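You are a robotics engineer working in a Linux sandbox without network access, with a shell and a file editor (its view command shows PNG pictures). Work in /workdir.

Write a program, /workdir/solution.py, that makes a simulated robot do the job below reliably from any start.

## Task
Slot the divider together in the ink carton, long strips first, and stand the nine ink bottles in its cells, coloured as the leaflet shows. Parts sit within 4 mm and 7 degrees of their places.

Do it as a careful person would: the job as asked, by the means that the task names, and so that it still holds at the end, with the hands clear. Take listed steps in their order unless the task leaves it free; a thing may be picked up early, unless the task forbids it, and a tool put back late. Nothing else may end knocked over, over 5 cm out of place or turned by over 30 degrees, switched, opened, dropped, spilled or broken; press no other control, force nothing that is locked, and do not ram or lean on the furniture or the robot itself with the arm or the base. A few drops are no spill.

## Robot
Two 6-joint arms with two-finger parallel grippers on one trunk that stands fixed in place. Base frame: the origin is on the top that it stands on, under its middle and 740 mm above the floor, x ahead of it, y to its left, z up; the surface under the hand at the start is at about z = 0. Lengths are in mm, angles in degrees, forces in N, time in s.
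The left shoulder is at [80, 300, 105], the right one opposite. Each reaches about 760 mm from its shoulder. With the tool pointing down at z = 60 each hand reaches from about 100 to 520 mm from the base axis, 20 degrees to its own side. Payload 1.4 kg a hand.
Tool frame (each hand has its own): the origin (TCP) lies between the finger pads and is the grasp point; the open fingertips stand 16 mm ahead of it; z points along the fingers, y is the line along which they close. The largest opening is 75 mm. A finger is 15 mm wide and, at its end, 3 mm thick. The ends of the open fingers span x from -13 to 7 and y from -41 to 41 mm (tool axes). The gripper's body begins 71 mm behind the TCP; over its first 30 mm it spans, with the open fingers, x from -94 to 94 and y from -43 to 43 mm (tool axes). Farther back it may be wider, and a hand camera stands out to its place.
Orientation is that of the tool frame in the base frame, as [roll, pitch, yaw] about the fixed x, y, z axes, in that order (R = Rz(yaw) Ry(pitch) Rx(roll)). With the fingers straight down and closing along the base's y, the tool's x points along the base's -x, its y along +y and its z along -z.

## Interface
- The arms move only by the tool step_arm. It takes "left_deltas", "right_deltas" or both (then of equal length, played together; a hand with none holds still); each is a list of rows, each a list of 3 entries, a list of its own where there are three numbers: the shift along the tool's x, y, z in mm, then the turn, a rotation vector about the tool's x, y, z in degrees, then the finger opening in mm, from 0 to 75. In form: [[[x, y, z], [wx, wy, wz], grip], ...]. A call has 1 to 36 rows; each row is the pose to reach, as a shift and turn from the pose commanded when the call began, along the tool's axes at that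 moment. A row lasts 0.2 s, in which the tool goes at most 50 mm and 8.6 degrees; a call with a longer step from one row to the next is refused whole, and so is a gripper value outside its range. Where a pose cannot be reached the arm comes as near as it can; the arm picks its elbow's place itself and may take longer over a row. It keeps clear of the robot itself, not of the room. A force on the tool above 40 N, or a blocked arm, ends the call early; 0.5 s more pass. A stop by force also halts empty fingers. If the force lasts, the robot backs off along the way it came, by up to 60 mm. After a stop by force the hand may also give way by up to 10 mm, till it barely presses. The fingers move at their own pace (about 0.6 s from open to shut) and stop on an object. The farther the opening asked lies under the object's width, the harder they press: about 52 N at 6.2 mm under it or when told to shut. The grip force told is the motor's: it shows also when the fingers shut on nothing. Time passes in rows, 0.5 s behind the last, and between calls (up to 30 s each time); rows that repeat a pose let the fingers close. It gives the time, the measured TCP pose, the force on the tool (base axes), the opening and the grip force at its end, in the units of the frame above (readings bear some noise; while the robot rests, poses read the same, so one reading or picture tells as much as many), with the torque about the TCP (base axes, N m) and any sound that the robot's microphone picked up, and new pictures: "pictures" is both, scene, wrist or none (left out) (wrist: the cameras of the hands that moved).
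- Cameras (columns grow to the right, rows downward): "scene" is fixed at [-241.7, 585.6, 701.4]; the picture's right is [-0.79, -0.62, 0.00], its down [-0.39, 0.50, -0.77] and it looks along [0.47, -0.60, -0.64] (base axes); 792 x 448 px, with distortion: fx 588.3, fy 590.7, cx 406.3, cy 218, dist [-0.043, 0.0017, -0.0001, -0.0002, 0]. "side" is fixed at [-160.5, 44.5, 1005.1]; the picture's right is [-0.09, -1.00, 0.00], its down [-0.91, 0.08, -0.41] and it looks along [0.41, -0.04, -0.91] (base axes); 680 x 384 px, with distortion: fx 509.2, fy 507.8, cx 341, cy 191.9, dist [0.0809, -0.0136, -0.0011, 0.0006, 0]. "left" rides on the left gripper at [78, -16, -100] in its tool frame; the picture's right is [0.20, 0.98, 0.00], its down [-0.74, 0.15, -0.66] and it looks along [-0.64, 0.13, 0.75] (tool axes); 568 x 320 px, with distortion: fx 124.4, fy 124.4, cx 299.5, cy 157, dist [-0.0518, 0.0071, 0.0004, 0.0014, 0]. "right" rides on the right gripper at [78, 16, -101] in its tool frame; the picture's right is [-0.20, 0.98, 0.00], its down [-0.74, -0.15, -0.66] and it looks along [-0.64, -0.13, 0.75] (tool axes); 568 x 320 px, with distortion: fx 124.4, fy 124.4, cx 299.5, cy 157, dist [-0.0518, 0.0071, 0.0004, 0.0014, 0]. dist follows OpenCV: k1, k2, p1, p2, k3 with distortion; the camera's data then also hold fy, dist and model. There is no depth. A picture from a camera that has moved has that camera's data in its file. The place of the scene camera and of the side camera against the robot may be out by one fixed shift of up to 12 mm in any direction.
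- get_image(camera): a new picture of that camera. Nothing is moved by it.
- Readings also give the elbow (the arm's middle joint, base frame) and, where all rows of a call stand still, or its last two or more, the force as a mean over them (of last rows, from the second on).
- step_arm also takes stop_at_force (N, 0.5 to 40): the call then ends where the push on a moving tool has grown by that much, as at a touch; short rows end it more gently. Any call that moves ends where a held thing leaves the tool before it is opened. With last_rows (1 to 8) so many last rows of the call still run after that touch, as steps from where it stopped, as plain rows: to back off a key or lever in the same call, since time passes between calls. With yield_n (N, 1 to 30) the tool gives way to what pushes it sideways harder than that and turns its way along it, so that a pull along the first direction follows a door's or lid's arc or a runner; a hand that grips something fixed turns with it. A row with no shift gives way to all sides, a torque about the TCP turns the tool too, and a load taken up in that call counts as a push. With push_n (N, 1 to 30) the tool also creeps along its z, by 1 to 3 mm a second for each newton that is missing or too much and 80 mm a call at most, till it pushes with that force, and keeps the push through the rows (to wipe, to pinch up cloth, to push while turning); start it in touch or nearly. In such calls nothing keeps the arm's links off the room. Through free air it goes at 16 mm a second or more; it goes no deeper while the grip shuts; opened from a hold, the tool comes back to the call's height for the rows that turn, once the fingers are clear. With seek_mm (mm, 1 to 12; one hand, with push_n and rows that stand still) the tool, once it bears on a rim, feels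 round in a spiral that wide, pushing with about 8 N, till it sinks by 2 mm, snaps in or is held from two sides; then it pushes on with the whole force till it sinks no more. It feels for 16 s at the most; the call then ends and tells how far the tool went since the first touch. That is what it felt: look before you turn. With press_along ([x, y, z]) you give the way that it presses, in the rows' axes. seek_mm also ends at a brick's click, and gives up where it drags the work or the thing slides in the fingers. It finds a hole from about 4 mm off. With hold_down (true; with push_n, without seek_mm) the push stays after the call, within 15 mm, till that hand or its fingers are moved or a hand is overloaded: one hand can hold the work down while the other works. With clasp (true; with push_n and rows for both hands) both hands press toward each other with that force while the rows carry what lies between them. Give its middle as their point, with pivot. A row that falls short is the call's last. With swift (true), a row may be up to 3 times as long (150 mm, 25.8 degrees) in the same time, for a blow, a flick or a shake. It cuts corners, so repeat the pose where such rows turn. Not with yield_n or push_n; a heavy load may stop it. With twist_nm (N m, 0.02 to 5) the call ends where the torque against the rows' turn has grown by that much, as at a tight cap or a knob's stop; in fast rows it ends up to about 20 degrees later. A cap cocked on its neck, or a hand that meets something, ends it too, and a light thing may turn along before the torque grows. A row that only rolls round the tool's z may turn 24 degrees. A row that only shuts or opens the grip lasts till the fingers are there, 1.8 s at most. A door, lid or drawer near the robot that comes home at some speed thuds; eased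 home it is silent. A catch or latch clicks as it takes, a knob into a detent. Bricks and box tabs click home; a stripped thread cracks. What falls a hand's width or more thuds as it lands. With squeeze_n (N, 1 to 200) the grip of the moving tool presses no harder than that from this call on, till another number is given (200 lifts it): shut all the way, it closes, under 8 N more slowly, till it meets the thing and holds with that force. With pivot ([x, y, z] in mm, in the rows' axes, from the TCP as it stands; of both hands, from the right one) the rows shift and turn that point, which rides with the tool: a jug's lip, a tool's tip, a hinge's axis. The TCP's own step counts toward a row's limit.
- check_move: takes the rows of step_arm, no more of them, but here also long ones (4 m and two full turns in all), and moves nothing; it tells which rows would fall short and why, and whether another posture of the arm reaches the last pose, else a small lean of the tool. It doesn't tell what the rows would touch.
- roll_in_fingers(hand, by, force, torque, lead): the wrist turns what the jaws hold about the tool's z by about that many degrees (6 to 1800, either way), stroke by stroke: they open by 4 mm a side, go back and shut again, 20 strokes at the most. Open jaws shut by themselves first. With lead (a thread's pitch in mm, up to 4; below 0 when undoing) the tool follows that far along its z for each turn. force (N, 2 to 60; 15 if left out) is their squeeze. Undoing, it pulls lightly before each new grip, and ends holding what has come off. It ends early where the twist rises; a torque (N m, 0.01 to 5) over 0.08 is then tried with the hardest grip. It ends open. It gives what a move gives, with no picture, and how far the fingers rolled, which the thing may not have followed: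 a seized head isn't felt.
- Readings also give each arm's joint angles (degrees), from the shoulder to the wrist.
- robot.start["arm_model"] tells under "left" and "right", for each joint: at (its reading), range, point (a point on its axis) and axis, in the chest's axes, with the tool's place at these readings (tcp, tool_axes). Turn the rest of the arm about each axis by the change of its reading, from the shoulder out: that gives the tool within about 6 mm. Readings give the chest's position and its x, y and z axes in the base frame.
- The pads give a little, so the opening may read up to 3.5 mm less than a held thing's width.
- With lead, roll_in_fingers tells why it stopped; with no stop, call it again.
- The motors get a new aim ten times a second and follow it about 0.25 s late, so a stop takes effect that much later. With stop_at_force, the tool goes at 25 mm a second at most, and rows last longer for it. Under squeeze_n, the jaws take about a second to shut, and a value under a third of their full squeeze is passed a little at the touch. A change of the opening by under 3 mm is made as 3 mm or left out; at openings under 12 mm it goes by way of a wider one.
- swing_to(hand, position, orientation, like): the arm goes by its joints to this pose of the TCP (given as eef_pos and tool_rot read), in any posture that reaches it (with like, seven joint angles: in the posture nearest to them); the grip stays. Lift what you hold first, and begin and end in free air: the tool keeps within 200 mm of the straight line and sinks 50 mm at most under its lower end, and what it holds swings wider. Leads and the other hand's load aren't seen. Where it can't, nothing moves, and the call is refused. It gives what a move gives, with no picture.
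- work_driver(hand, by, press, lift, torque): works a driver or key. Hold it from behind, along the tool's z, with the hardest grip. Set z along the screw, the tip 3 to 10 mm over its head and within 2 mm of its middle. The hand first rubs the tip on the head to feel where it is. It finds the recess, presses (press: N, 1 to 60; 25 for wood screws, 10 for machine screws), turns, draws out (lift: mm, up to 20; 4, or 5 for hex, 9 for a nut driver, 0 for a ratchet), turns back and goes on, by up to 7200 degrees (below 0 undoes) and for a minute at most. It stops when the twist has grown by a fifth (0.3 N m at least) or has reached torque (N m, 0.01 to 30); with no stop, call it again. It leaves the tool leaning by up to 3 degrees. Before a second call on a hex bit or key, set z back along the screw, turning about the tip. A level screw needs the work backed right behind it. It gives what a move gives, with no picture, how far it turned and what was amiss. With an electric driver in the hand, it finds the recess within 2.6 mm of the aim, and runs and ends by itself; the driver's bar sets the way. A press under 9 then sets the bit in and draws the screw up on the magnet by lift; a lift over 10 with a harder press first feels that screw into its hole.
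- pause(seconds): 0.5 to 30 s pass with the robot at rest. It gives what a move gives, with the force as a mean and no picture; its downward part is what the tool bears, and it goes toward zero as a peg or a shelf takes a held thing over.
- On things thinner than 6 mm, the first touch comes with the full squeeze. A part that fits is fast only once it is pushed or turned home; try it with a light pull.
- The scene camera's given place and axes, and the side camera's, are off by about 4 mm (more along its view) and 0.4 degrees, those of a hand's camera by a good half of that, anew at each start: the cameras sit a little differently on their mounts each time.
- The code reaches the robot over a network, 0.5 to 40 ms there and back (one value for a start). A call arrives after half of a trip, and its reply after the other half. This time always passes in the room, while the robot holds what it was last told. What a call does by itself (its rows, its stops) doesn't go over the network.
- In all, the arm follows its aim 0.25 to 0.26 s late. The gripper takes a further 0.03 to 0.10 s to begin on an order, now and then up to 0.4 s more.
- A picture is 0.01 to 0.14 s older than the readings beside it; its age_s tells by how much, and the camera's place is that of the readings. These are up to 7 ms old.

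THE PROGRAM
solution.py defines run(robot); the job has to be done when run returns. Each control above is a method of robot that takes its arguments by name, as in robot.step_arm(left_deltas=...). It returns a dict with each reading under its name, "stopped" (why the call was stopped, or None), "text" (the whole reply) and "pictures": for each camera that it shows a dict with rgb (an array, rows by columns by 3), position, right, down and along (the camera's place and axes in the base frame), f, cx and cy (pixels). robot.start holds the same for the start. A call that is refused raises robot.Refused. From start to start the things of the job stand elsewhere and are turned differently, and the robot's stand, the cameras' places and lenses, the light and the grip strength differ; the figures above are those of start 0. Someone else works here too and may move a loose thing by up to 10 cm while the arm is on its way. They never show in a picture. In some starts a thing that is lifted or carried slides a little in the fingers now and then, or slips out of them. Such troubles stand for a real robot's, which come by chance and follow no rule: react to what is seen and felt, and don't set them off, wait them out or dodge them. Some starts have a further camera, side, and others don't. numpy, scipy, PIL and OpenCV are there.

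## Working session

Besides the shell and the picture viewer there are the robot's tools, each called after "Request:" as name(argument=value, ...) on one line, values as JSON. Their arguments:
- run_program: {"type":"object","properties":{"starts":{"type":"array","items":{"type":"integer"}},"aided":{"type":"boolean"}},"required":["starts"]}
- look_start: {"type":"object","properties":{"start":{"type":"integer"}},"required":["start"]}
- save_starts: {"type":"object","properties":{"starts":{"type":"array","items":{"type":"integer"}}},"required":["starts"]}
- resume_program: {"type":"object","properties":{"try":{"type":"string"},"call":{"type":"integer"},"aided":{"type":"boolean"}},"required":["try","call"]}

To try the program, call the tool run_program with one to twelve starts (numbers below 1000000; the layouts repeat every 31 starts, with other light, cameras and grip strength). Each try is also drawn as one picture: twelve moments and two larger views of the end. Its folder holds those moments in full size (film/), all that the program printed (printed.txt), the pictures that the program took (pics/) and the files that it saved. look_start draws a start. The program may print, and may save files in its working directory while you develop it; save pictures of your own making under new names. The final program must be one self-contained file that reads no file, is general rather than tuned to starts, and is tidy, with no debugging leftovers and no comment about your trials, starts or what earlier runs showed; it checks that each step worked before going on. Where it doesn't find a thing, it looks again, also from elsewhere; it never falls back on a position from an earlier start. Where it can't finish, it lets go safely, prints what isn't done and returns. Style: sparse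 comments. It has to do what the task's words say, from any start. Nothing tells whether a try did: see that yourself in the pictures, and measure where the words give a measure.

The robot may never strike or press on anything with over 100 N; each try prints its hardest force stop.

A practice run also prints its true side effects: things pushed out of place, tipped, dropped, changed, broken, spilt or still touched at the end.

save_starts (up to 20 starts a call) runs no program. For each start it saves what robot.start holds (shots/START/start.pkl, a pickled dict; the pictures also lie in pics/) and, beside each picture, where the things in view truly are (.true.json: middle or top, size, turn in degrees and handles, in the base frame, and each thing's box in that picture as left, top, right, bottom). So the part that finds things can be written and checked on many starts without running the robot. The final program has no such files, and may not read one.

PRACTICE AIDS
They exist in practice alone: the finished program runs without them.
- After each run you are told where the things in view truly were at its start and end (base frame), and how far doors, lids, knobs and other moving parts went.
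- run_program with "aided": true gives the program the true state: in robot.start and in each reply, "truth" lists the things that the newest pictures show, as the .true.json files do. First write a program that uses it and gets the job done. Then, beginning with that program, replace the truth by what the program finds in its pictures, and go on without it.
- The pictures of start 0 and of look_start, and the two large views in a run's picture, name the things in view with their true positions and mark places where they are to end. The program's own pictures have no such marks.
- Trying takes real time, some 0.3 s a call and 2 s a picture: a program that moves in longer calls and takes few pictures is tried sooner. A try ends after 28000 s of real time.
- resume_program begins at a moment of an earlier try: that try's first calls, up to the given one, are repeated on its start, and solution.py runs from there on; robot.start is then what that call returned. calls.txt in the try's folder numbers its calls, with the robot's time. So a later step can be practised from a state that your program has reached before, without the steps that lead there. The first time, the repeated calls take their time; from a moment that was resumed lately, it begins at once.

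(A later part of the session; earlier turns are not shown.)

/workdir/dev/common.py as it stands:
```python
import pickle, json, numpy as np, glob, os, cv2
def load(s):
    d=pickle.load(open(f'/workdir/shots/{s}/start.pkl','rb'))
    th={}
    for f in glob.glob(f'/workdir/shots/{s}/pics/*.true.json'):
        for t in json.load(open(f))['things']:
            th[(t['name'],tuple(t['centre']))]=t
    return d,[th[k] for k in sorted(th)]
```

```bash
cd /workdir/dev; cat src/06_scene.py
```

```text
# ---------------------------------------------------------------- what stands where

BOTTLES = {ink: BottleModel(ink) for ink in INKS}
BOTTLE_BULK = [hull(np.vstack([ring(21.5, 0, 8), ring(21.5, 50, 8), ring(15.2, 61, 8)])),
               hull(np.vstack([ring(15.2, 0, 8), ring(15.2, BOTTLE_HEIGHT, 8)]))]
POLE = [hull(np.vstack([ring(55, 0, 8), ring(55, 85, 8)])), hull(np.vstack([ring(38, 0, 8), ring(32, 900, 8)]))]
LEAFLET_BULK = [hull(np.vstack([on_sheet([-215, 215], [0, 300]), on_sheet([-215, 215], 0) + 140 * EX]))]
UNKNOWN = np.array([60.0, 60.0, 15 * DEG])


class Thing:
    """Something that stands on the table; value holds its x, y and yaw."""

    def __init__(self, name, model, frame):
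        self.name, self.model, self.contents = name, model, []
        self.votes, self.score, self.lost = 0, 0.0, False
        self.value = np.array([frame[0, 3], frame[1, 3], yaw_of(frame)])

    @property
    def frame(self):
        return on_table(*self.value)

    def bulk(self):
        return placed(BOTTLE_BULK if self.name in INKS else self.model.solids + self.contents, self.frame)


class FixedCamera:
    """value holds the shift and turn of its true place from the given one."""

    def __init__(self, name, picture):
        self.name, self.given, self.value = name, View(picture).frame, np.zeros(6)


def nearest(things, place, reach):
    distances = {thing: np.linalg.norm(thing.value[:2] - place) for thing in things}
    return min((thing for thing in things if distances[thing] < reach), key=distances.get, default=None)


def arm_bulk(arm, posture):
    centres, radii = body(arm, posture, hand_spheres(arm, arm.opening))
    points = centres[:, None] + radii[:, None, None] * grid(*[(-0.75, 0.75)] * 3)
    return [hull(points[part].reshape(-1, 3)) for part in (np.s_[:-14], np.s_[-14:-11], np.s_[-12:-6], np.s_[-7:])]


class Scene:
    """One Kalman filter over the things' places, the arms' joint errors and the fixed cameras' errors."""

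    def __init__(self, robot):
        self.robot, self.rows, self.spread = robot, {}, np.zeros((0, 0))
        self.arms = [Arm(robot, name) for name in ("left", "right")]
        self.cameras = [FixedCamera(name, picture) for name, picture in robot.start["pictures"].items()
                        if name not in ("left", "right")]
        for arm in self.arms:
            self.add(arm, np.radians([1.5, 2, 2, 2, 2, 1.5]))
        for camera in self.cameras:
            self.add(camera, [7.0] * 3 + [0.4 * DEG] * 3)
        self.pictured = {arm: arm.joints for arm in self.arms}
        self.mounts = {arm: [] for arm in self.arms}
        self.things, self.carton, self.stand = [], None, None
        self.leaflet, self.leaflet_score, self.charts = None, 0.0, Counter()

    @property
    def bottles(self):
        return [thing for thing in self.things if thing.name in INKS]

    @property
    def chart_known(self):
        return max(self.charts.values(), default=0) > 1

    def add(self, member, sigmas):
        self.rows[member] = len(self.spread) + np.arange(len(sigmas))
        self.spread = np.pad(self.spread, (0, len(sigmas)))
        self.loosen(member, sigmas)

    def loosen(self, member, sigmas):
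        self.spread[self.rows[member], self.rows[member]] += np.square(sigmas)

    def look(self, eye):
        reply = self.robot.get_image(camera=eye.name)
        view = View(reply["pictures"][eye.name])
        view.eye, view.hand = eye, []
        view.room = POLE + [solid for arm in self.arms if arm is not eye for solid in arm_bulk(arm, arm.posture)]
        if eye in self.arms:
            eye.opening = reply.get(eye.name + "_grip_width", eye.opening)
            self.reply = reply #DEV
            if eye.opening > 70:
                self.find_fingers(view, eye)
            links = eye.posture - eye.value
            view.place = lambda value: eye.tool(links + value) @ eye.mount
            view.hand = placed(hand_solids(eye.opening), inverse(eye.mount), 2.0)
            view.joints = eye.joints
        else:
            view.place = functools.partial(nudged, eye.given)
        self.prepare(view)
        return view

    def find_fingers(self, view, arm):
        """Sets the camera's place on the hand by where it sees the open fingers."""
        spread = np.diag([3.0] * 3 + [0.001] * 3) ** 2
        found = fit(view, finger_model(75.0), inverse(arm.mount), spread, reaches=(4, 3, 2, 1.5))
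        if found.support > 0.55:
            self.mounts[arm].append(inverse(found.frame)[:3, 3])
            arm.mount[:3, 3] = np.median(self.mounts[arm], 0)

    def prepare(self, view, *subjects):
        """Brings the view's place up to date, and lists what may hide the subjects in it."""
        view.frame = view.place(view.eye.value)
        solids = view.room + [solid for thing in self.things for solid in
                              (placed(thing.contents, thing.frame, 1.5) if thing in subjects else thing.bulk())]
        if self.leaflet is not None:
            solids += placed(LEAFLET_BULK, self.leaflet)
        view.in_front = view.hand + placed(solids, inverse(view.frame))

    def fit_thing(self, view, thing, start, spread):
        """The fit, how unlikely it is, and the filter's change and new spread with it."""
        def relative(change):
            return inverse(view.place(view.eye.value + change[:6])) @ on_table(*(thing.value + change[6:]))

        guess, rows = relative(np.zeros(9)), np.r_[self.rows[view.eye], self.rows[thing]]
        slopes = np.stack([between(guess, relative(d)) for d in np.eye(9) * 1e-4], -1) * 1e4
        pixel = np.linalg.norm(guess[:3, 3]) / view.focal[0]
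        noise = pixel * np.repeat([0.2, (0.7 if thing.name in INKS else 0.15) * DEG], 3)
        expected = slopes @ spread[np.ix_(rows, rows)] @ slopes.T + np.diag(noise ** 2)
        found = fit(view, thing.model, guess, expected, None if start is None else inverse(view.frame) @ start)
        prior, away = np.linalg.inv(expected), between(guess, found.frame)
        gain = spread[:, rows] @ slopes.T @ prior
        gained = expected - np.linalg.inv(prior + found.information)
        return found, away @ prior @ away, gain @ away, spread - gain @ gained @ gain.T

    def observe(self, view, thing, start=None, least=0.55):
        """Fits the thing's model to the picture and takes the result in; False if it does not fit."""
        if view.eye in self.arms and view.joints is not self.pictured[view.eye]:
            # The links flex by a share of the joints' travel.
            self.loosen(view.eye, np.hypot(0.05 * DEG, 0.012 * (view.joints - self.pictured[view.eye])))
            self.pictured[view.eye] = view.joints
        self.prepare(view, thing)
        moved = self.spread.copy()
        moved[self.rows[thing], self.rows[thing]] += UNKNOWN ** 2
        for spread in (self.spread, moved):
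            found, surprise, change, spread = self.fit_thing(view, thing, start, spread)
            self.last = found, surprise #DEV
            if found.support >= least and found.count >= 12 and surprise < 30:
                self.spread, thing.lost = spread, False
                for member, rows in self.rows.items():
                    member.value = member.value + change[rows]
                self.prepare(view)
                return True
        return False

    def enter(self, view, thing, least=0.55):
        """Takes a newly seen thing in, if its model fits."""
        self.add(thing, UNKNOWN)
        if not self.observe(view, thing, least=least):
            del self.rows[thing]
            return None
        self.things.append(thing)
        return thing

    def discover(self, views, name, model, swing, least):
        """Takes the carton or the stand in from the view that shows it best."""
        options = []
        for view in views:
            self.prepare(view)
            for place in blobs(view, "card", 30, 110, 0.3, 3):
                pixel = np.linalg.norm(view.frame[:3, 3] - [*place, 0]) / view.focal[0]
                if pixel < 4.5 and not nearest([thing for thing in (self.carton, self.stand) if thing], place, 100):
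                    frame, score = search(view, functools.partial(swatches, model), on_table(*place), 45, swing, 9.0)
                    options.append((score - 0.03 * pixel, view, frame))
        for score, view, frame in sorted(options, key=lambda option: -option[0]):
            thing = score > 0.56 and self.enter(view, Thing(name, model, frame), least)
            if thing:
                return thing
        return None

    def locate(self, view, thing, reaches=(0, 25, 120)):
        """Looks for a known thing in ever wider rounds about its place, and takes it in if it is there."""
        for reach in reaches:
            start, score = None, 1.0
            if reach:
                self.prepare(view, thing)
                swing = reach / 3 * DEG * (thing.name not in INKS)
                start, score = search(view, functools.partial(swatches, thing.model), thing.frame, reach, swing)
            if score > 0.5 and self.observe(view, thing, start, 0.62 if thing is self.carton else 0.55):
                return True
        return False

    def spot_leaflet(self, view):
        view.frame, view.in_front = view.place(view.eye.value), []
        frame, score = search(view, leaflet_swatches, on_table(480, -80), (170, 480), 10 * DEG, 8.0)
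        chart, margin = read_chart(view, frame)
        margin *= max(Counter(chart).values()) < 7
        if score + 0.15 * margin > max(self.leaflet_score, 0.75):
            self.leaflet, self.leaflet_score = frame, score + 0.15 * margin
        if score > 0.6 and margin > 0.1:
            self.charts[chart] += margin

    def spot_bottles(self, view):
        """Finds the bottles that stand in view, and drops those that are plainly no longer there."""
        seen = []
        for ink in INKS:
            sample = functools.partial(swatches, BOTTLES[ink])
            self.prepare(view)
            for place in blobs(view, ink, 60, 30, 0.4, 10):
                known = [bottle for bottle in self.bottles if bottle.name == ink]
                self.prepare(view, nearest([bottle for bottle in known if bottle not in seen], place, 80))
                if self.in_carton(place) or not view.visible(apply(inverse(view.frame), [(*place, 60)])).all():
                    continue
                frame, score = search(view, sample, on_table(*place), 36, 0)
                bottle = nearest(known, frame[:2, 3], 38)
                if score < 0.55 or bottle in seen:
                    continue
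                if bottle is None:
                    bottle = score > 0.66 and self.enter(view, Thing(ink, BOTTLES[ink], frame), 0.55)
                    seen.append(bottle)
                elif self.observe(view, bottle, frame, 0.5):
                    seen.append(bottle)
                if bottle and bottle in seen:
                    bottle.score = max(bottle.score, score)
        for bottle in self.bottles:
            bottle.votes = min(bottle.votes + (bottle in seen), 2) - 2 * (bottle not in seen and self.absent(view, bottle))
            if bottle.votes <= 0:
                self.things.remove(bottle)

    def in_carton(self, place):
        return self.carton and (abs(apply(inverse(self.carton.frame), [*place, 0])) < CARTON / 2).all()

    def absent(self, view, bottle):
        """Whether the view shows the bottle's place well, and none of its ink there."""
        self.prepare(view, bottle)
        points = apply(inverse(view.frame) @ bottle.frame, np.vstack([ring(8, z, 4) for z in (50, 62, 74)]))
        clear = view.visible(points).all() and np.linalg.norm(points[0]) < 3.5 * view.focal[0]
        return clear and view.read(view.match(bottle.name), view.project(points)).mean() < 0.15

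    def digest(self, views):
        if not self.chart_known:
            for view in views:
                self.spot_leaflet(view)
        self.carton = self.carton or self.discover(views, "carton", carton_model(), 90 * DEG, 0.8)
        self.stand = self.stand or self.discover(views, "stand", stand_model(range(4)), 180 * DEG, 0.6)
        for view in views:
            for thing in filter(None, (self.carton, self.stand)):
                self.locate(view, thing, (120 if thing.lost else 60,))
            self.spot_bottles(view)
```

```bash
cd /workdir/dev; cat src/07_job.py
```

```text
# ---------------------------------------------------------------- how the parts are handled

STRIP_SEATS = ([pose((0, side * CELL_PITCH[1] / 2, CARD + STRIP_HEIGHT / 2)) for side in (-1, 1)]
               + [pose((side * CELL_PITCH[0] / 2, 0, CARD + STRIP_HEIGHT / 2), 90 * DEG * EZ) for side in (-1, 1)])
CELLS = [pose((*(CELL_PITCH * [k % 3 - 1, 1 - k // 3]), CARD)) for k in range(9)]
PARKED = CARRY - 25 * DEG * np.eye(6)[0]
FAR = np.radians([0.0, -12, 85, 75, 90, 0])
OUTLOOKS = [[(CARRY, 25, 0), (CARRY, 70, 0)], [(FAR, 50, 70), (FAR, 10, -70), (FAR, 0, 70)]]
Part = namedtuple("Part", "kind holder seat")
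Lift = namedtuple("Lift", "cost holder frames entry")
Plan = namedtuple("Plan", "cost arm carried part pick place")


def tilt_cost(tilt):
    return 0.012 * abs(tilt - 15) + 0.4 * (tilt > 35)


class Entry:
    """A slanted way into a tight seat: one edge of the part dips in first, on the side that way points to."""

    def __init__(self, kind, seat, way):
        self.kind, self.seat, self.way = kind, seat, way
        self.edges = [seat[:3, 3] * [1, 1, 0] + sign * way * kind.span / 2 + CARD * EZ for sign in (1, -1)]
        self.sides = np.array([CARTON[2] - CARD if abs(edge @ way) > 60 else STRIP_HEIGHT for edge in self.edges])
        self.angle = np.arcsin((kind.lead + self.sides[1] - self.sides[0]) / kind.span)

    def frame(self, out, depth, share=1.0):
        """The part with a share of the slant, its first edge that deep and that far beyond touching the side."""
        angle = self.angle * share
        out += self.kind.play - max(depth, self.kind.dip) * np.tan(angle)
        shift = out * self.way + (self.sides[0] - depth) * EZ
        return pose(self.edges[0] + shift, np.cross(EZ, self.way) * angle) @ pose(-self.edges[0]) @ self.seat

    def depths(self, frame):
        """How far the first and the second edge lie below the tops of their sides."""
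        return self.sides + CARD - apply(frame @ inverse(self.seat), self.edges)[:, 2]


class Strip:
    """lead is how much deeper than the second edge the first one goes in, and gap how far from its side."""

    width, squeeze, wide, ajar, tracker = CARD, 18.0, 28.0, 20.0, Flutes
    play, lead, dip, gap, push, late_slant = 1.0, 15.0, 5.5, 3.5, 1.5, 0.7
    pick_heights, place_heights = [0, 22, 45, 65, 85], [0, 30, 60, 75, 90]
    turns = np.array([0, np.pi])
    grasps = [(tilt_cost(tilt) + 0.5 * bool(x), grasp((x - 5 + tilt / 4, 0, 13), tilt * DEG))
              for tilt in (-25, -12, -6, 0, 10, 20, 30, 40, 48) for x in (0, -48, 48)]

    def __init__(self, size):
        self.size, self.name, self.model, self.span = size, size + " strip", strip_model(size), STRIP_LENGTH[size]
        self.load = np.c_[grid(np.linspace(-1, 1, 7) * (self.span / 2 - 4), [0], [-17, 17]), np.full(14, 4.0)]

    def entries(self, seat):
        return [(0.0, Entry(self, seat, sign * seat[:3, 0])) for sign in (-1, 1)]


class Bottle:
    width, squeeze, wide, ajar, tracker = 2 * CAP_RADIUS, 45.0, 50.0, 36.0, Outline
    play, lead, dip, gap, push, late_slant = 1.5, 10.0, 5.0, 4.5, 2.0, 0.0
    pick_heights, place_heights = [0, 20, 40, 66, 92], [0, 27, 54, 73, 92]
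    turns = np.arange(24) * 15 * DEG
    grasps = [(tilt_cost(tilt), grasp((0, 0, 70), tilt * DEG)) for tilt in (-12, -6, 0, 6, 12, 22, 32, 42, 50)]
    load = np.c_[np.vstack([ring(12, 7, 8), ring(12, 40, 8)]), np.full(16, 8.0)]
    span = 2 * BOTTLE_RADIUS

    def __init__(self, ink):
        self.ink, self.name, self.model = ink, ink + " bottle", BOTTLES[ink]

    def entries(self, seat):
        """The cells are tight along y only and are filled from +y on; the camera judges distance least well."""
        options = [Entry(self, seat, way) for way in (-EY, EY)]
        return [(12 * entry.angle ** 2 + 2.0 * (entry.way[1] > 0 and entry.sides[0] == STRIP_HEIGHT)
                 + 0.4 * seat[1, 0] ** 2, entry) for entry in options]


# ---------------------------------------------------------------- the job

class Job:
    def __init__(self, robot):
        self.scene = Scene(robot)
        self.slots, self.strips, self.chart = [0, 1, 2, 3], [], None
        self.arm, self.held, self.carried, self.tracker = None, None, None, None
        self.way_out, self.stale, self.drift = [], True, np.zeros(3)

    # ---- getting about

    def obstacles(self, arm, without=None):
        scene = self.scene
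        right = min([-300] + [thing.value[1] for thing in scene.things]) - 200
        solids = POLE + [box((-900, -1500, -100), (1500, 1500, 0)), box((-900, -1500, 0), (-130, 1500, 1500)),
                         box((-900, -1500, 0), (1500, right, 1500))]
        if scene.leaflet is not None:
            sheet = on_sheet([-900, 215], [-5, 300])
            solids += placed([hull(np.vstack([sheet, sheet * [0, 1, 1] + 300 * EX])),
                              box((170, -1500, 0), (900, 1500, 1500))], scene.leaflet)
        solids += [solid for other in scene.arms if other is not arm for solid in arm_bulk(other, PARKED)]
        if without and without is scene.stand:
            solids += placed(stand_model(self.slots[1:]).solids, without.frame)
        return solids + [solid for thing in scene.things if thing is not without for solid in thing.bulk()]

    def travel(self, posture):
        arm = self.arm
        spheres = hand_spheres(arm, arm.opening)
        if self.held:
            spheres = np.vstack([spheres, np.c_[apply(self.carried, self.held.load[:, :3]), self.held.load[:, 3]]])
        arm.follow(route(arm, posture, spheres, self.obstacles(arm)), 30.0, True)

    def use(self, arm):
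        if self.arm not in (None, arm):
            self.travel(PARKED)
        self.arm = arm

    def postures(self, holder, frames):
        postures, room = self.arm.solve(holder.frame @ np.asarray(frames) @ inverse(self.carried))
        if room.min() < -1 * DEG:
            raise Failed("the place is out of the %s arm's reach" % self.arm.name)
        return postures

    def glide(self, holder, frames, pace, learn=True):
        self.arm.follow(self.postures(holder, frames), pace, learn)

    def steer(self, holder, frame, shift, turn, **options):
        return self.arm.steer(holder.frame @ frame, self.carried, limits(shift, turn), **options)

    def approach(self, lift):
        """Goes to the top of a lift, looks about, and notes the way back out of it."""
        self.travel(self.postures(lift.holder, lift.frames[-1:])[0])
        view = self.check(lift.holder, 15)
        self.scene.spot_bottles(view)
        self.way_out = self.postures(lift.holder, lift.frames)

    def withdraw(self):
        """Rises straight up at first, then along the lift that the hand came down."""
        arm, way, self.way_out = self.arm, self.way_out, []
        heights = [arm.tool(posture)[2, 3] - arm.frame[2, 3] for posture in way]
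        above = [k for k, height in enumerate(heights) if height > 10]
        if above:
            posture, room = arm.solve(pose(heights[above[0]] * EZ) @ arm.frame)
            arm.follow([posture if room > 0 else way[above[0]]], 7.0)
        if above[1:]:
            arm.follow(way[above[1:]], 15.0, arm.aim_known)

    # ---- looking

    def survey(self):
        """Looks over the table from more and more places, till all that is needed has been found."""
        scene = self.scene
        if self.arm:
            self.travel(PARKED)
        for arm in scene.arms:
            arm.follow([np.r_[arm.posture[0], CARRY[1:]], PARKED], 35.0)
        views = [scene.look(eye) for eye in scene.cameras + scene.arms]
        for outlooks in OUTLOOKS:
            for arm in scene.arms:
                for posture, heading, roll in outlooks:
                    goal = posture + np.radians([heading, 0, 0, 0, 0, roll])
                    arm.follow([np.r_[arm.posture[0], CARRY[1:5], arm.posture[5]], goal], 35.0, True)
                    views.append(scene.look(arm))
                arm.follow([np.r_[arm.posture[0], CARRY[1:]], PARKED], 35.0, True)
            scene.digest(views)
            views = []
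            self.chart = max(scene.charts, key=scene.charts.get, default=())
            found = scene.carton and scene.stand and not scene.carton.lost and not scene.stand.lost
            if found and scene.chart_known and not self.missing():
                break
        if not (found and self.chart):
            raise Failed("the carton, the stand or the leaflet is nowhere to be seen")
        self.stale = False

    def missing(self):
        wanted = Counter(self.chart[len(self.scene.carton.contents) // len(BOTTLE_BULK):])
        return wanted - Counter(bottle.name for bottle in self.scene.bottles)

    def look(self):
        """A picture from the working hand, which also tells how the part now sits between the fingers."""
        arm, kind, scene = self.arm, self.held, self.scene
        view = scene.look(arm)
        if kind:
            if arm.opening < 0.5 * kind.width:
                raise Failed("the %s has slipped out" % kind.name)
            scene.prepare(view)
            guess = inverse(arm.mount) @ self.carried
            self.tracker = self.tracker or kind.tracker(view, kind, guess)
            frame, match = self.tracker.find(view, guess, apply(inverse(self.carried), 8 * EZ))
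            self.last = match, self.carried, frame, view.in_front #DEV
            if match > 0.55:
                self.carried = arm.mount @ frame
            view.hand = view.hand + placed(kind.model.solids, inverse(arm.mount) @ self.carried, 2.0)
        return view

    def check(self, thing, leeway):
        """Measures where the thing stands before the hand; fails if that is not as expected."""
        scene, view = self.scene, self.look()
        if thing.name in INKS:
            scene.observe(view, scene.carton, least=0.7)
        before = inverse(view.frame) @ thing.frame
        scene.loosen(thing, [1.0, 1.0, 0.5 * DEG])
        if not scene.locate(view, thing):
            thing.lost = self.stale = True
            if thing.name in INKS:
                scene.things.remove(thing)
            raise Failed("the %s is no longer there" % thing.name)
        self.out = np.linalg.norm(between(before, inverse(view.frame) @ thing.frame) * [1, 1, 1, 0, 0, 60]) #DEV
        if np.linalg.norm(between(before, inverse(view.frame) @ thing.frame) * [1, 1, 1, 0, 0, 60]) > leeway:
            raise Failed("the %s has moved" % thing.name)
        return view

    # ---- planning

    def plan_pick(self, arm, part, carried, solids):
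        kind, frame = part.kind, part.holder.frame
        seats = [frame @ part.seat @ pose(turn=turn * EZ) for turn in kind.turns]
        frames, costs = best_columns(arm, seats, kind.pick_heights, carried, kind.wide, kind.load, solids)
        return Lift(costs.min(), part.holder, inverse(frame) @ frames[costs.argmin()], None)

    def plan_place(self, arm, kind, target, carried, solids):
        carton, hold = self.scene.carton, (carried, kind.ajar, kind.load, solids)
        seats = [target @ pose(turn=turn * EZ) for turn in kind.turns]
        frames, costs = best_columns(arm, carton.frame @ seats, kind.place_heights, *hold)
        options = [(costs[k] + cost + 0.15 * entry.way @ self.drift, k, entry)
                   for k in np.flatnonzero(costs < np.inf) for cost, entry in kind.entries(seats[k])]
        if not options:
            return Lift(np.inf, carton, None, None)
        slanted = [[entry.frame(0, kind.lead), entry.frame(-kind.gap, -5)] for _, _, entry in options]
        totals = 0.5 * rate(arm, carton.frame @ np.array(slanted), *hold) + [option[0] for option in options]
        _, k, entry = options[totals.argmin()]
        return Lift(totals.min(), carton, inverse(carton.frame) @ frames[k], entry)

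    def plan(self, part, target):
        """The best arm and grasp that take the part from where it is to its seat; None if there is none."""
        best, least = None, np.inf
        for arm in self.scene.arms:
            solids = self.obstacles(arm, part.holder)
            for cost, carried in sorted(part.kind.grasps, key=lambda option: option[0]):
                cost += 0.2 * (arm is not self.arm)
                pick = cost < least and self.plan_pick(arm, part, carried, solids)
                place = pick and cost + pick.cost < least and self.plan_place(arm, part.kind, target, carried, solids)
                if place and cost + pick.cost + place.cost < least:
                    least = cost + pick.cost + place.cost
                    best = Plan(least, arm, carried, part, pick, place)
        return best

    def choose(self, kind, target):
        scene = self.scene
        if isinstance(kind, Strip):
            parts = [Part(kind, scene.stand, slot_frame(slot)) for slot in self.slots[:1] if slot == len(self.strips)]
        else:
            parts = [Part(kind, bottle, np.eye(4)) for bottle in scene.bottles if bottle.name == kind.ink]
            parts.sort(key=lambda part: np.linalg.norm((part.holder.value - scene.carton.value)[:2]) - 2000 * min(part.holder.score, 0.8))
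        plans = []
        for part in parts:
            plans += filter(None, [self.plan(part, target)])
            if plans and plans[-1].cost < 4:
                break
        if not plans:
            self.stale = True
            raise Failed("no %s is in sight and in reach" % kind.name)
        return min(plans, key=lambda plan: plan.cost)

    # ---- taking and placing

    def take(self, plan):
        arm, kind, holder, frames = plan.arm, plan.part.kind, plan.part.holder, plan.pick.frames
        self.use(arm)
        self.carried, arm.grip = plan.carried, kind.wide
        self.approach(plan.pick)
        if rate(arm, holder.frame @ frames[None], self.carried, kind.wide - 4, kind.load, self.obstacles(arm, holder))[0] == np.inf:
            raise Failed("the way to the %s is no longer free" % kind.name)
        self.glide(holder, frames[-2:0:-1], 15.0)
        self.check(holder, 8)
        self.steer(holder, frames[1], 3.0, 2.0)
        self.glide(holder, frames[:1], 8.0)
        self.check(holder, 5)
        self.steer(holder, frames[0], (1.5, 1.0, 1.3), (1, 1.5, 1.2))
        self.way_out = self.postures(holder, frames)
        away = between(self.carried, inverse(arm.frame) @ holder.frame @ frames[0])
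        arm.set_grip(0.0, squeeze_n=kind.squeeze)
        if not max(kind.width - 4.5, 1.5) < arm.opening < kind.width + 2:
            raise Failed("the %s is not between the fingers" % kind.name)
        self.held, self.carried, self.tracker = kind, nudged(self.carried, away * [1, 0, 1, 0, 1, 0]), None
        if holder is self.scene.stand:
            holder.model = stand_model(self.slots[1:])
            self.slots.pop(0)
        else:
            self.scene.things.remove(holder)
        self.look()
        self.withdraw()

    def depths(self, entry):
        self.check(self.scene.carton, 20)
        return entry.depths(inverse(self.scene.carton.frame) @ self.arm.frame @ self.carried)

    def enter(self, entry):
        """Dips the first edge in, lays it against its side, and goes on down till the second edge is in too."""
        kind, carton = self.held, self.scene.carton
        gap, dip, push = kind.gap, kind.dip, kind.push
        for _ in range(3):
            self.check(carton, 15)
            self.steer(carton, entry.frame(-gap, -5), (1.3, 1.3, 2.5), (1.2, 0.8, 1.2))
            dipped = entry.frame(-gap, dip)
            self.glide(carton, [dipped], 3.0)
            self.steer(carton, dipped, (2.0, 2.0, 1.2), 1.5, tries=2, learn=False)
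            if self.depths(entry)[0] > dip / 2:
                self.steer(carton, dipped, (2.0, 1.5, 1.4), (1.5, 1.0, 1.5), tries=2, learn=False)
                deep = kind.lead + 3.5
                way = [entry.frame(push, dip + 0.5), entry.frame(push + 2.5, deep), entry.frame(push + 3.5, deep, kind.late_slant)]
                self.glide(carton, way, 2.0, False)
                self.drift += entry.way
                if self.depths(entry).min() > (deep - kind.lead * kind.late_slant) * 0.45:
                    return
                NOTE('second edge caught') #DEV
                self.glide(carton, [entry.frame(0, kind.lead - 2), entry.frame(0, dip)], 3.0, False)
                push += 1.5
            else:
                NOTE('first edge caught') #DEV
                gap += 1.0
            self.glide(carton, [entry.frame(-gap, -5)], 4.0, False)
        raise Failed("the %s has caught on an edge" % kind.name)

    def insert(self, place):
        kind, carton, entry = self.held, place.holder, place.entry
        floor = entry.sides[0]

        def level(depth):
            return entry.frame(-kind.play, depth, 0)

        self.approach(place)
        self.glide(carton, [*place.frames[-2:-1], entry.frame(-kind.gap, -5)], 10.0)
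        self.enter(entry)
        if isinstance(kind, Strip):
            depth = floor - (5 if kind.size == "long" else 25)
            self.glide(carton, [level(kind.lead + 3.5), level(depth)], 2.5, False)
            self.check(carton, 10)
            self.steer(carton, level(depth), (2, 1.0, 2.5), (1, 1.2, 0.8), tries=4, learn=False)
        for _ in range(3):
            self.glide(carton, [level(floor + 1.5)], 4.0, False)
            left = (entry.sides - self.depths(entry)).mean()
            if left < 1.5:
                break
        if left > 3.5:
            raise Failed("the %s does not go down" % kind.name)

    def let_go(self, opening):
        self.held = None
        self.arm.set_grip(opening)

    def recover(self):
        arm = self.arm
        if arm:
            if self.held and arm.opening < 0.5 * self.held.width:
                self.held, self.stale = None, True
            if not self.held and arm.grip == 0:
                self.let_go(Bottle.ajar)
            self.withdraw()
        for arm in self.scene.arms:
            if not arm.aim_known:
                arm.restate_aim()
        if self.stale:
            self.survey()

    def put(self, kind, target):
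        """Brings a part of this kind to its seat, starting over from wherever a try goes wrong."""
        for attempt in range(1, 9):
            try:
                self.recover()
                if self.held:
                    place = self.plan_place(self.arm, kind, target, self.carried, self.obstacles(self.arm))
                    if place.cost == np.inf:
                        raise Failed("the %s cannot reach its seat" % kind.name)
                else:
                    plan = self.choose(kind, target)
                    self.take(plan)
                    place = plan.place
                self.insert(place)
                return
            except Failed as trouble:
                NOTE(trouble) #DEV
                if attempt == 8 or 'left the tool' in str(trouble) or 'slipped' in str(trouble): #DEV
                    raise

    def confirm_strips(self, view):
        scene = self.scene
        scene.prepare(view, scene.carton)
        frame = inverse(view.frame) @ scene.carton.frame
        view.in_front += placed(scene.carton.model.solids[:4], frame, 1.0)
        return [zigzag(view, STRIP_LENGTH[size], frame @ seat) or 0 for size, seat in self.strips]

    def confirm_bottle(self, view, kind, cell):
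        scene = self.scene
        contents = scene.carton.contents
        scene.carton.contents = contents[:-len(BOTTLE_BULK)]
        scene.prepare(view)
        scene.carton.contents = contents
        guess = inverse(view.frame) @ scene.carton.frame @ cell
        found = fit(view, kind.model, guess, np.diag(limits((3, 2, 4), (1, 1, 0.01)) ** 2))
        return found.support, found.count, between(guess, found.frame)[:3]

    def work(self):
        scene = self.scene
        for (size, _), seat in zip(STAND_SLOTS, STRIP_SEATS):
            self.put(Strip(size), seat)
            self.let_go(Strip.ajar)
            self.strips.append((size, seat))
            scene.carton.model = carton_model(self.strips)
            self.withdraw()
            CHECK(self.confirm_strips(self.check(scene.carton, 20)))
        for ink, cell in zip(self.chart, CELLS):
            self.put(Bottle(ink), cell)
            self.let_go(Bottle.ajar)
            self.withdraw()
            scene.carton.contents += placed(BOTTLE_BULK, cell)
            CHECK(*self.confirm_bottle(self.check(scene.carton, 20), Bottle(ink), cell))
        self.travel(PARKED)


def run(robot):
    Job(robot).work()
```

```bash
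cd /workdir/dev; cat wrap.py lib.py ptest.py see.py; cat ../solution.py; ls ../runs
```

```text
"""Development wrapper: logs what the job does."""
import lib,pickle,time,os,traceback
from lib import *
T0=time.time(); N=[0]; MOVES=[]; VIEWS=[]; TRUTH=[None]; FITS=[]
F=open('trace.txt','w',buffering=1)
def P(*a): print('%4.0f'%(time.time()-T0),*a,file=F)
class Spy:
    def __init__(s,robot,noside=False):
        s._r=robot; s.start=dict(robot.start); s.Refused=robot.Refused; s.n=0
        if noside: s.start['pictures']={k:v for k,v in robot.start['pictures'].items() if k!='side'}
    def __getattr__(s,k):
        f=getattr(s._r,k)
        def g(**kw):
            r=f(**kw); s.n+=1; s.reply=r
            if r.get('truth'): TRUTH[0]=r['truth']
            if r.get('stopped'): P('   call',s.n,'STOPPED',r['stopped'])
            for line in r['text'].split('\n'):
                if 'sound' in line or 'heard' in line: P('   call',s.n,line)
            return r
        return g
def hook(cls,name,after=None,before=None):
    f=getattr(cls,name)
    def g(self,*a,**k):
        if before: before(self,*a,**k)
        try: r=f(self,*a,**k)
        except Failed as e:
            pass
            raise
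        if after: after(self,r,*a,**k)
        return r
    setattr(cls,name,g)
def fmt(v): return ' '.join('%.1f'%x for x in v)
def force(arm):
    r=arm.robot.reply; return np.array(r.get(arm.name+'_wrist_force',[0,0,0]))
def after_follow(arm,r,path,pace,learn=False,**k):
    MOVES.append((arm.name,*arm.log,arm.aim.copy(),arm.joints.copy(),arm.posture,arm.lag.copy(),force(arm),pace))
    e=between(arm.tool(arm.log[1]),arm.frame); R=arm.frame[:3,:3]
    P('      go#%d rows %d err %s | %s F %s'%(arm.robot.n,arm.log[4],fmt(R@e[:3]),fmt(np.degrees(arm.posture-arm.log[1])),fmt(force(arm))))
hook(Arm,'follow',after_follow)
hook(Arm,'steer',lambda s,r,goal,carried,tol,**k:P('    steer %.1f'%r,fmt(show6(between(goal,s.frame@carried)))))
hook(Arm,'set_grip',lambda s,r,*a,**k:P('    grip',a,s.opening))
def after_scene_look(sc,view,eye):
    N[0]+=1; view.n=N[0]; VIEWS.append((view.n,view.eye.name,view.rgb.astype(np.uint8),view.focal,view.centre,view.dist,view.frame.copy(),TRUTH[0]))
hook(Scene,'look',after_scene_look)
def keep(view,tag,model,frame,extra=None):
    FITS.append((view.n,tag,model,frame,list(view.in_front),extra))
def after_look(job,view):
    if job.held:
        m,c,fr,fro=job.last; d=show6(between(c,job.arm.mount@fr))
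        P('  pic %d held %.2f'%(view.n,m),fmt(d),'w',job.arm.opening,'SLID' if abs(d).max()>2.5 or m<0.6 else '')
        front=view.in_front; view.in_front=fro; keep(view,'held',job.held.model,fr,inverse(job.arm.mount)@c); view.in_front=front
    else: keep(view,'none',Model(),np.eye(4)) if 0 else None
hook(Job,'look',after_look)
def after_locate(job,view,thing,*a,**k):
    r=job.out
    f,s=job.scene.last
    rel=fmt(show6(between(thing.frame,job.arm.frame@job.carried)))
    if TRUTH[0] and thing.name=='carton':
        c=[t for t in TRUTH[0] if t['name']=='ink carton']; o=[t for t in TRUTH[0] if 'divider' in t['name'] or 'bottle' in t['name']]
        if c and o:
            C=on_table(*c[0]['centre'][:2],thing.value[2]+wrapped(c[0]['yaw']*DEG-thing.value[2],np.pi))
            mid=apply(inverse(thing.frame)@job.arm.frame@job.carried,[0,0,39.5*(job.held is not None and job.held.width>CARD)])
            t=min(o,key=lambda t:np.linalg.norm(apply(inverse(C),t['centre'])-mid))
            if job.held: rel+=' | true-est '+fmt(apply(inverse(C),t['centre'])-mid)+' tilt %d'%t['tilt']
            else: rel=' '.join('%s(%s)%d'%(t['name'][0],fmt(apply(inverse(C),t['centre'])),t['tilt']) for t in o if (abs(apply(inverse(C),t['centre']))<90).all() and ('divider' in t['name'] or t['tilt']>2 or t['centre'][2]>44))
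    P('  pic %d %s out %.1f sup %.2f n %d surp %.0f at'%(view.n,thing.name,r,f.support,f.count,s),fmt(thing.value*[1,1,1/DEG]),'| rel',rel)
    job.scene.prepare(view,thing); keep(view,thing.name,thing.model,f.frame)
hook(Job,'check',after_locate)
def after_plan(job,p,kind,*a):
    c=inverse(p.carried)
    P('PLAN',kind.name.split()[0],'call',job.scene.robot.n,p.arm.name,'cost %.1f tilt %.0f x %.0f'%(p.cost,np.degrees(np.arctan2(c[0,2],-c[2,2])),c[0,3]),'pick %.0f place %.0f'%(yaw_of(p.pick.frames[0])/DEG,yaw_of(p.place.frames[0])/DEG),'way',p.place.entry.way.round(),'angle %.0f'%(p.place.entry.angle/DEG))
hook(Job,'choose',after_plan)
lib.NOTE=lambda t:P('NOTE',t)
lib.CHECK=lambda *a:P('CHECK',fmt(np.hstack(a)*([10] if len(a)==1 else [10,1,1,1,1])))
def after_survey(job,r,*a):
    sc=job.scene
    P('SURVEY',sc.carton.value*[1,1,1/DEG],sc.stand.value*[1,1,1/DEG],sc.leaflet[:2,3],[(''.join(c[0] for c in k),round(float(v),1)) for k,v in sc.charts.items()],' '.join('%s%d(%.0f,%.0f)%.2f'%(b.name[0],b.votes,*b.value[:2],b.score) for b in sc.bottles))
hook(Job,'survey',after_survey)
def dump(job,*a,**k):
    import copy
    sc=job.scene
    STATES.append((N[0],sc.robot.n,dict(arms=[(a.value,a.mount.copy(),a.joints,a.play) for a in sc.arms],things=[(t.name,t.value,t.score) for t in sc.things],leaflet=sc.leaflet,slots=list(job.slots),strips=len(job.strips),bottles=len(sc.carton.contents)//2,arm=job.arm and job.arm.name,drift=job.drift.copy())))
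STATES=[]
hook(Job,'choose',before=dump)
hook(Job,'depths',lambda job,r,*a:P('    depths',fmt(r)))
def main(robot,body=None,noside=False):
    spy=Spy(robot,noside)
    try: (body or lib.run)(spy)
    except Exception: P(traceback.format_exc()); print(traceback.format_exc().strip().split('\n')[-1][:200])
    finally:
        pickle.dump(STATES,open('states.pkl','wb')); pickle.dump(MOVES,open('moves.pkl','wb'))
        FITS[:]=[(n,t,(m.__class__.__name__,m.solids[0].hue,getattr(m,'lines',None),[tuple(s) for s in m.solids]),fr,[tuple(s) for s in fs],e) for n,t,m,fr,fs,e in FITS]
        pickle.dump((VIEWS,FITS),open('views.pkl','wb')); P('END'); print('real time %.0f s, %d pictures'%(time.time()-T0,N[0]))
import glob,sys
SRC='\n'.join(open(f).read().rstrip('\n')+'\n' for f in sorted(glob.glob('/workdir/dev/src/[0-9]*.py')))
open('/tmp/built.py','w').write(SRC)
exec(compile(SRC,'/tmp/built.py','exec'),globals())
np.set_printoptions(suppress=True,linewidth=200,precision=2)
def overlay(view,items,crop=(170,0,430,220),s=3,title=''):
    x0,y0,x1,y1=crop
    im=view.rgb[y0:y1,x0:x1,::-1]; im=np.clip(im*min(3,220/np.percentile(im,99.5)),0,255).astype(np.uint8)
    im=cv2.resize(im,None,fx=s,fy=s,interpolation=cv2.INTER_CUBIC)
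    for model,frame in items:
        mk=sort_edges(view,model,frame)
        if not len(mk.points): continue
        o,w=find_edges(view,mk,1.5)
        for u,k,oo,ww in zip(mk.pixels,mk.kinds,o,w):
            c=(0,0,255) if ww==0 else (255,0,255) if abs(oo)>0.8 else [(0,255,255),(255,255,0),(0,255,0),(255,255,255)][k]
            cv2.circle(im,(int(((u[0]-x0+.5)*s-.5)*16),int(((u[1]-y0+.5)*s-.5)*16)),16,c,-1,cv2.LINE_AA,4)
    cv2.putText(im,title,(3,14),0,0.5,(255,255,255),1)
    return im
def sheet(ims,n,path='/tmp/m.png'):
    ims=list(ims); H=max(i.shape[0] for i in ims);W=max(i.shape[1] for i in ims)
    ims=[np.pad(i,((0,H-i.shape[0]),(0,W-i.shape[1]),(0,0))) for i in ims]
    while len(ims)%n: ims.append(ims[0]*0)
    cv2.imwrite(path,np.vstack([np.hstack(ims[i:i+n]) for i in range(0,len(ims),n)]))
def pose_of(r,h):
    T=np.eye(4); T[:3,:3]=Rotation.from_euler('xyz',r[h+'_tool_rot'],degrees=True).as_matrix(); T[:3,3]=r[h+'_eef_pos']; return T
def show6(v): return np.r_[v[:3],np.degrees(v[3:])]
LOG=[]
def DEBUG(*a): print(*a)
from lib import *
from common import load
import types,time,sys,pickle
leaf=pickle.load(open('leaf.pkl','rb'))
def setup(s):
    d,t=load(s); job=Job(types.SimpleNamespace(start=d)); sc=job.scene
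    c=[x for x in t if x['name']=='ink carton'][0]; sc.carton=Thing('carton',carton_model(),on_table(*c['centre'][:2],c['yaw']*DEG))
    L=[x for x in t if 'long' in x['name']]; Sh=[x for x in t if 'short' in x['name']]
    a=np.mean([x['centre'] for x in L],0); b=np.mean([x['centre'] for x in Sh],0)
    sc.stand=Thing('stand',stand_model(range(4)),on_table(*((a+b)/2)[:2],np.arctan2(*(b-a)[1::-1])-np.pi/2))
    sc.things=[sc.carton,sc.stand]+[Thing(k:=x['name'].split()[0],BOTTLES[k],on_table(*x['centre'][:2])) for x in t if 'bottle' in x['name']]
    sc.leaflet=leaf[s%31][0]; job.chart='blue green red green yellow green red green blue'.split()
    return job
def desc(p): return '%s%2.0f%s/%.1f'%(p.arm.name[0],np.degrees(np.arccos(-p.carried[2,2])),'*' if p.place.entry.angle>14*DEG else '',p.cost)
if __name__=='__main__':
  for s in map(int,sys.argv[1:]):
    job=setup(s); sc=job.scene; t0=time.time(); row=[]
    for (size,_),seat in zip(STAND_SLOTS,STRIP_SEATS):
        try: p=job.choose(Strip(size),seat); row.append(desc(p)); job.arm=p.arm
        except Failed: row.append('NONE')
        job.slots.pop(0); sc.stand.model=stand_model(job.slots); job.strips.append((size,seat)); sc.carton.model=carton_model(job.strips)
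    for ink,cell in zip(job.chart,CELLS):
        try: p=job.choose(Bottle(ink),cell); row.append(desc(p)); job.arm=p.arm; sc.things.remove(p.part.holder)
        except Failed: row.append('NONE')
        sc.carton.contents+=placed(BOTTLE_BULK,cell)
    if 'NONE' in row or max(float(r.split('/')[1]) for r in row)>6: print(s,' '.join(row),'%.0fs'%(time.time()-t0),flush=True)
def restore(run,k):
    s=int(run.split('start')[1]); st=pickle.load(open('/workdir/runs/'+run+'/states.pkl','rb'))[k][2]
    job=setup(s%31); sc=job.scene
    for a,(v,m,j,p) in zip(sc.arms,st['arms']): a.value,a.mount,a.joints,a.play=v,m,j,p
    sc.things=[]
    for name,v,score in st['things']:
        t={'carton':sc.carton,'stand':sc.stand}.get(name) or Thing(name,BOTTLES[name],np.eye(4)); t.value=v; t.score=score; sc.things.append(t)
    sc.leaflet=st['leaflet']; job.slots=st['slots']; sc.stand.model=stand_model(job.slots)
    job.strips=[(s,f) for (s,_),f in zip(STAND_SLOTS,STRIP_SEATS)][:st['strips']]; sc.carton.model=carton_model(job.strips)
    for c in CELLS[:st['bottles']]: sc.carton.contents+=placed(BOTTLE_BULK,c)
    return job
# see.py run ncols scale crop pic[h]...   (h: only the held model; r: raw)
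from lib import *
import pickle,sys,glob
def load_run(run):
    d=sorted(glob.glob('/workdir/runs/'+run+'*'))[0]
    V,FT=pickle.load(open(d+'/views.pkl','rb')); views={}; fits=[]
    for n,name,rgb,focal,centre,dist,frame,truth in V:
        v=View(dict(rgb=rgb,f=focal[0],fy=focal[1],cx=centre[0]+.5,cy=centre[1]+.5,dist=dist,right=frame[:3,0],down=frame[:3,1],along=frame[:3,2],position=frame[:3,3])); v.truth=truth; v.name=name; views[n]=v
    for n,tag,(cls,hue,lines,solids),fr,front,extra in FT:
        if cls=='BottleModel': m=BOTTLES[hue]
        else: m=Model(); m.lines=lines; m.solids=[Solid(*s) for s in solids]
        fits.append((n,tag,m,fr,[Solid(*s) for s in front],extra))
    return views,fits
if __name__=='__main__':
    views,fits=load_run(sys.argv[1]); ims=[]; crop=tuple(map(int,sys.argv[4].split(',')))
    for a in sys.argv[5:]:
        n=int(a.rstrip('hrt')); v=views[n]; items=[]
        for k,tag,m,fr,front,e in fits:
            if k==n and a[-1]!='r' and (tag=='held')==(a[-1]=='h'): v.in_front=front; items.append((m,fr))
        ims.append(overlay(v,items,crop,float(sys.argv[3]),a))
    sheet(ims,int(sys.argv[2]))
import sys
sys.path.insert(0,'/workdir/dev')
import wrap
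def run(robot):
    wrap.main(robot)
003_start9
004_start0
006_start0
007_start0
008_start0
009_start1
009_start13
009_start14
009_start2
009_start23
009_start9
010_start14
010_start9
011_start14
012_start20
013_start0
013_start13
013_start14
013_start16
013_start20
013_start26
013_start28
013_start4
013_start6
013_start7
014_start0
015_start0
015_start13
016_start0
016_start13
016_start20
016_start6
017_start1
017_start2
017_start3
017_start4
017_start5
017_start7
017_start8
017_start9
018_start1
018_start10
018_start11
018_start3
018_start5
018_start7
```

```bash
cd /workdir/runs; ls 018_start5 018_start5/film; tail -30 018_start5/trace.txt; cat 018_start5/printed.txt | tail -30; tail -5 018_start5/calls.txt; tail -25 018_start7/trace.txt
```

```text
018_start5:
calls.txt
film
film.png
moves.pkl
pics
printed.txt
solution.py
states.pkl
trace.txt
views.pkl

018_start5/film:
00_0s.png
01_21s.png
02_66s.png
03_86s.png
04_112s.png
05_142s.png
06_178s.png
07_225s.png
08_281s.png
09_332s.png
10_411s.png
11_504s.png
 635 Traceback (most recent call last):
  File "/workdir/dev/wrap.py", line 88, in main
    try: (body or lib.run)(spy)
         ~~~~~~~~~~~~~~~~~^^^^^
  File "/tmp/built.py", line 1575, in run
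    Job(robot).work()
    ~~~~~~~~~~~~~~~^^
  File "/tmp/built.py", line 1566, in work
    self.put(Bottle(ink), cell)
    ~~~~~~~~^^^^^^^^^^^^^^^^^^^
  File "/tmp/built.py", line 1530, in put
    self.take(plan)
    ~~~~~~~~~^^^^^^
  File "/tmp/built.py", line 1445, in take
    self.withdraw()
    ~~~~~~~~~~~~~^^
  File "/tmp/built.py", line 1299, in withdraw
    arm.follow(way[above[1:]], 15.0, arm.aim_known)
    ~~~~~~~~~~^^^^^^^^^^^^^^^^^^^^^^^^^^^^^^^^^^^^^
  File "/workdir/dev/wrap.py", line 25, in g
    try: r=f(self,*a,**k)
           ~^^^^^^^^^^^^^
  File "/tmp/built.py", line 767, in follow
    self.send(np.array(aims))
    ~~~~~~~~~^^^^^^^^^^^^^^^^
  File "/tmp/built.py", line 741, in send
    raise Failed(reply["stopped"])
lib.Failed: stopped in row 6 (right hand): the held thing left the tool; the commanded pose is now the measured one

 635 END
lib.Failed: stopped in row 6 (right hand): the held thing left the tool; the commanded pose is now the measured one
real time 635 s, 120 pictures
347 498.6 s step_arm
348 500.1 s step_arm
349 500.1 s get_image
350 501.8 s step_arm
351 504.1 s step_arm
    self.put(Bottle(ink), cell)
    ~~~~~~~~^^^^^^^^^^^^^^^^^^^
  File "/tmp/built.py", line 1532, in put
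    self.insert(place)
    ~~~~~~~~~~~^^^^^^^
  File "/tmp/built.py", line 1485, in insert
    self.approach(place)
    ~~~~~~~~~~~~~^^^^^^^
  File "/tmp/built.py", line 1285, in approach
    self.travel(self.postures(lift.holder, lift.frames[-1:])[0])
    ~~~~~~~~~~~^^^^^^^^^^^^^^^^^^^^^^^^^^^^^^^^^^^^^^^^^^^^^^^^^
  File "/tmp/built.py", line 1264, in travel
    arm.follow(route(arm, posture, spheres, self.obstacles(arm)), 30.0, True)
    ~~~~~~~~~~^^^^^^^^^^^^^^^^^^^^^^^^^^^^^^^^^^^^^^^^^^^^^^^^^^^^^^^^^^^^^^^
  File "/workdir/dev/wrap.py", line 25, in g
    try: r=f(self,*a,**k)
           ~^^^^^^^^^^^^^
  File "/tmp/built.py", line 767, in follow
    self.send(np.array(aims))
    ~~~~~~~~~^^^^^^^^^^^^^^^^
  File "/tmp/built.py", line 741, in send
    raise Failed(reply["stopped"])
lib.Failed: stopped in row 7 (right hand): the held thing left the tool; the commanded pose is now the measured one

 811 END
```

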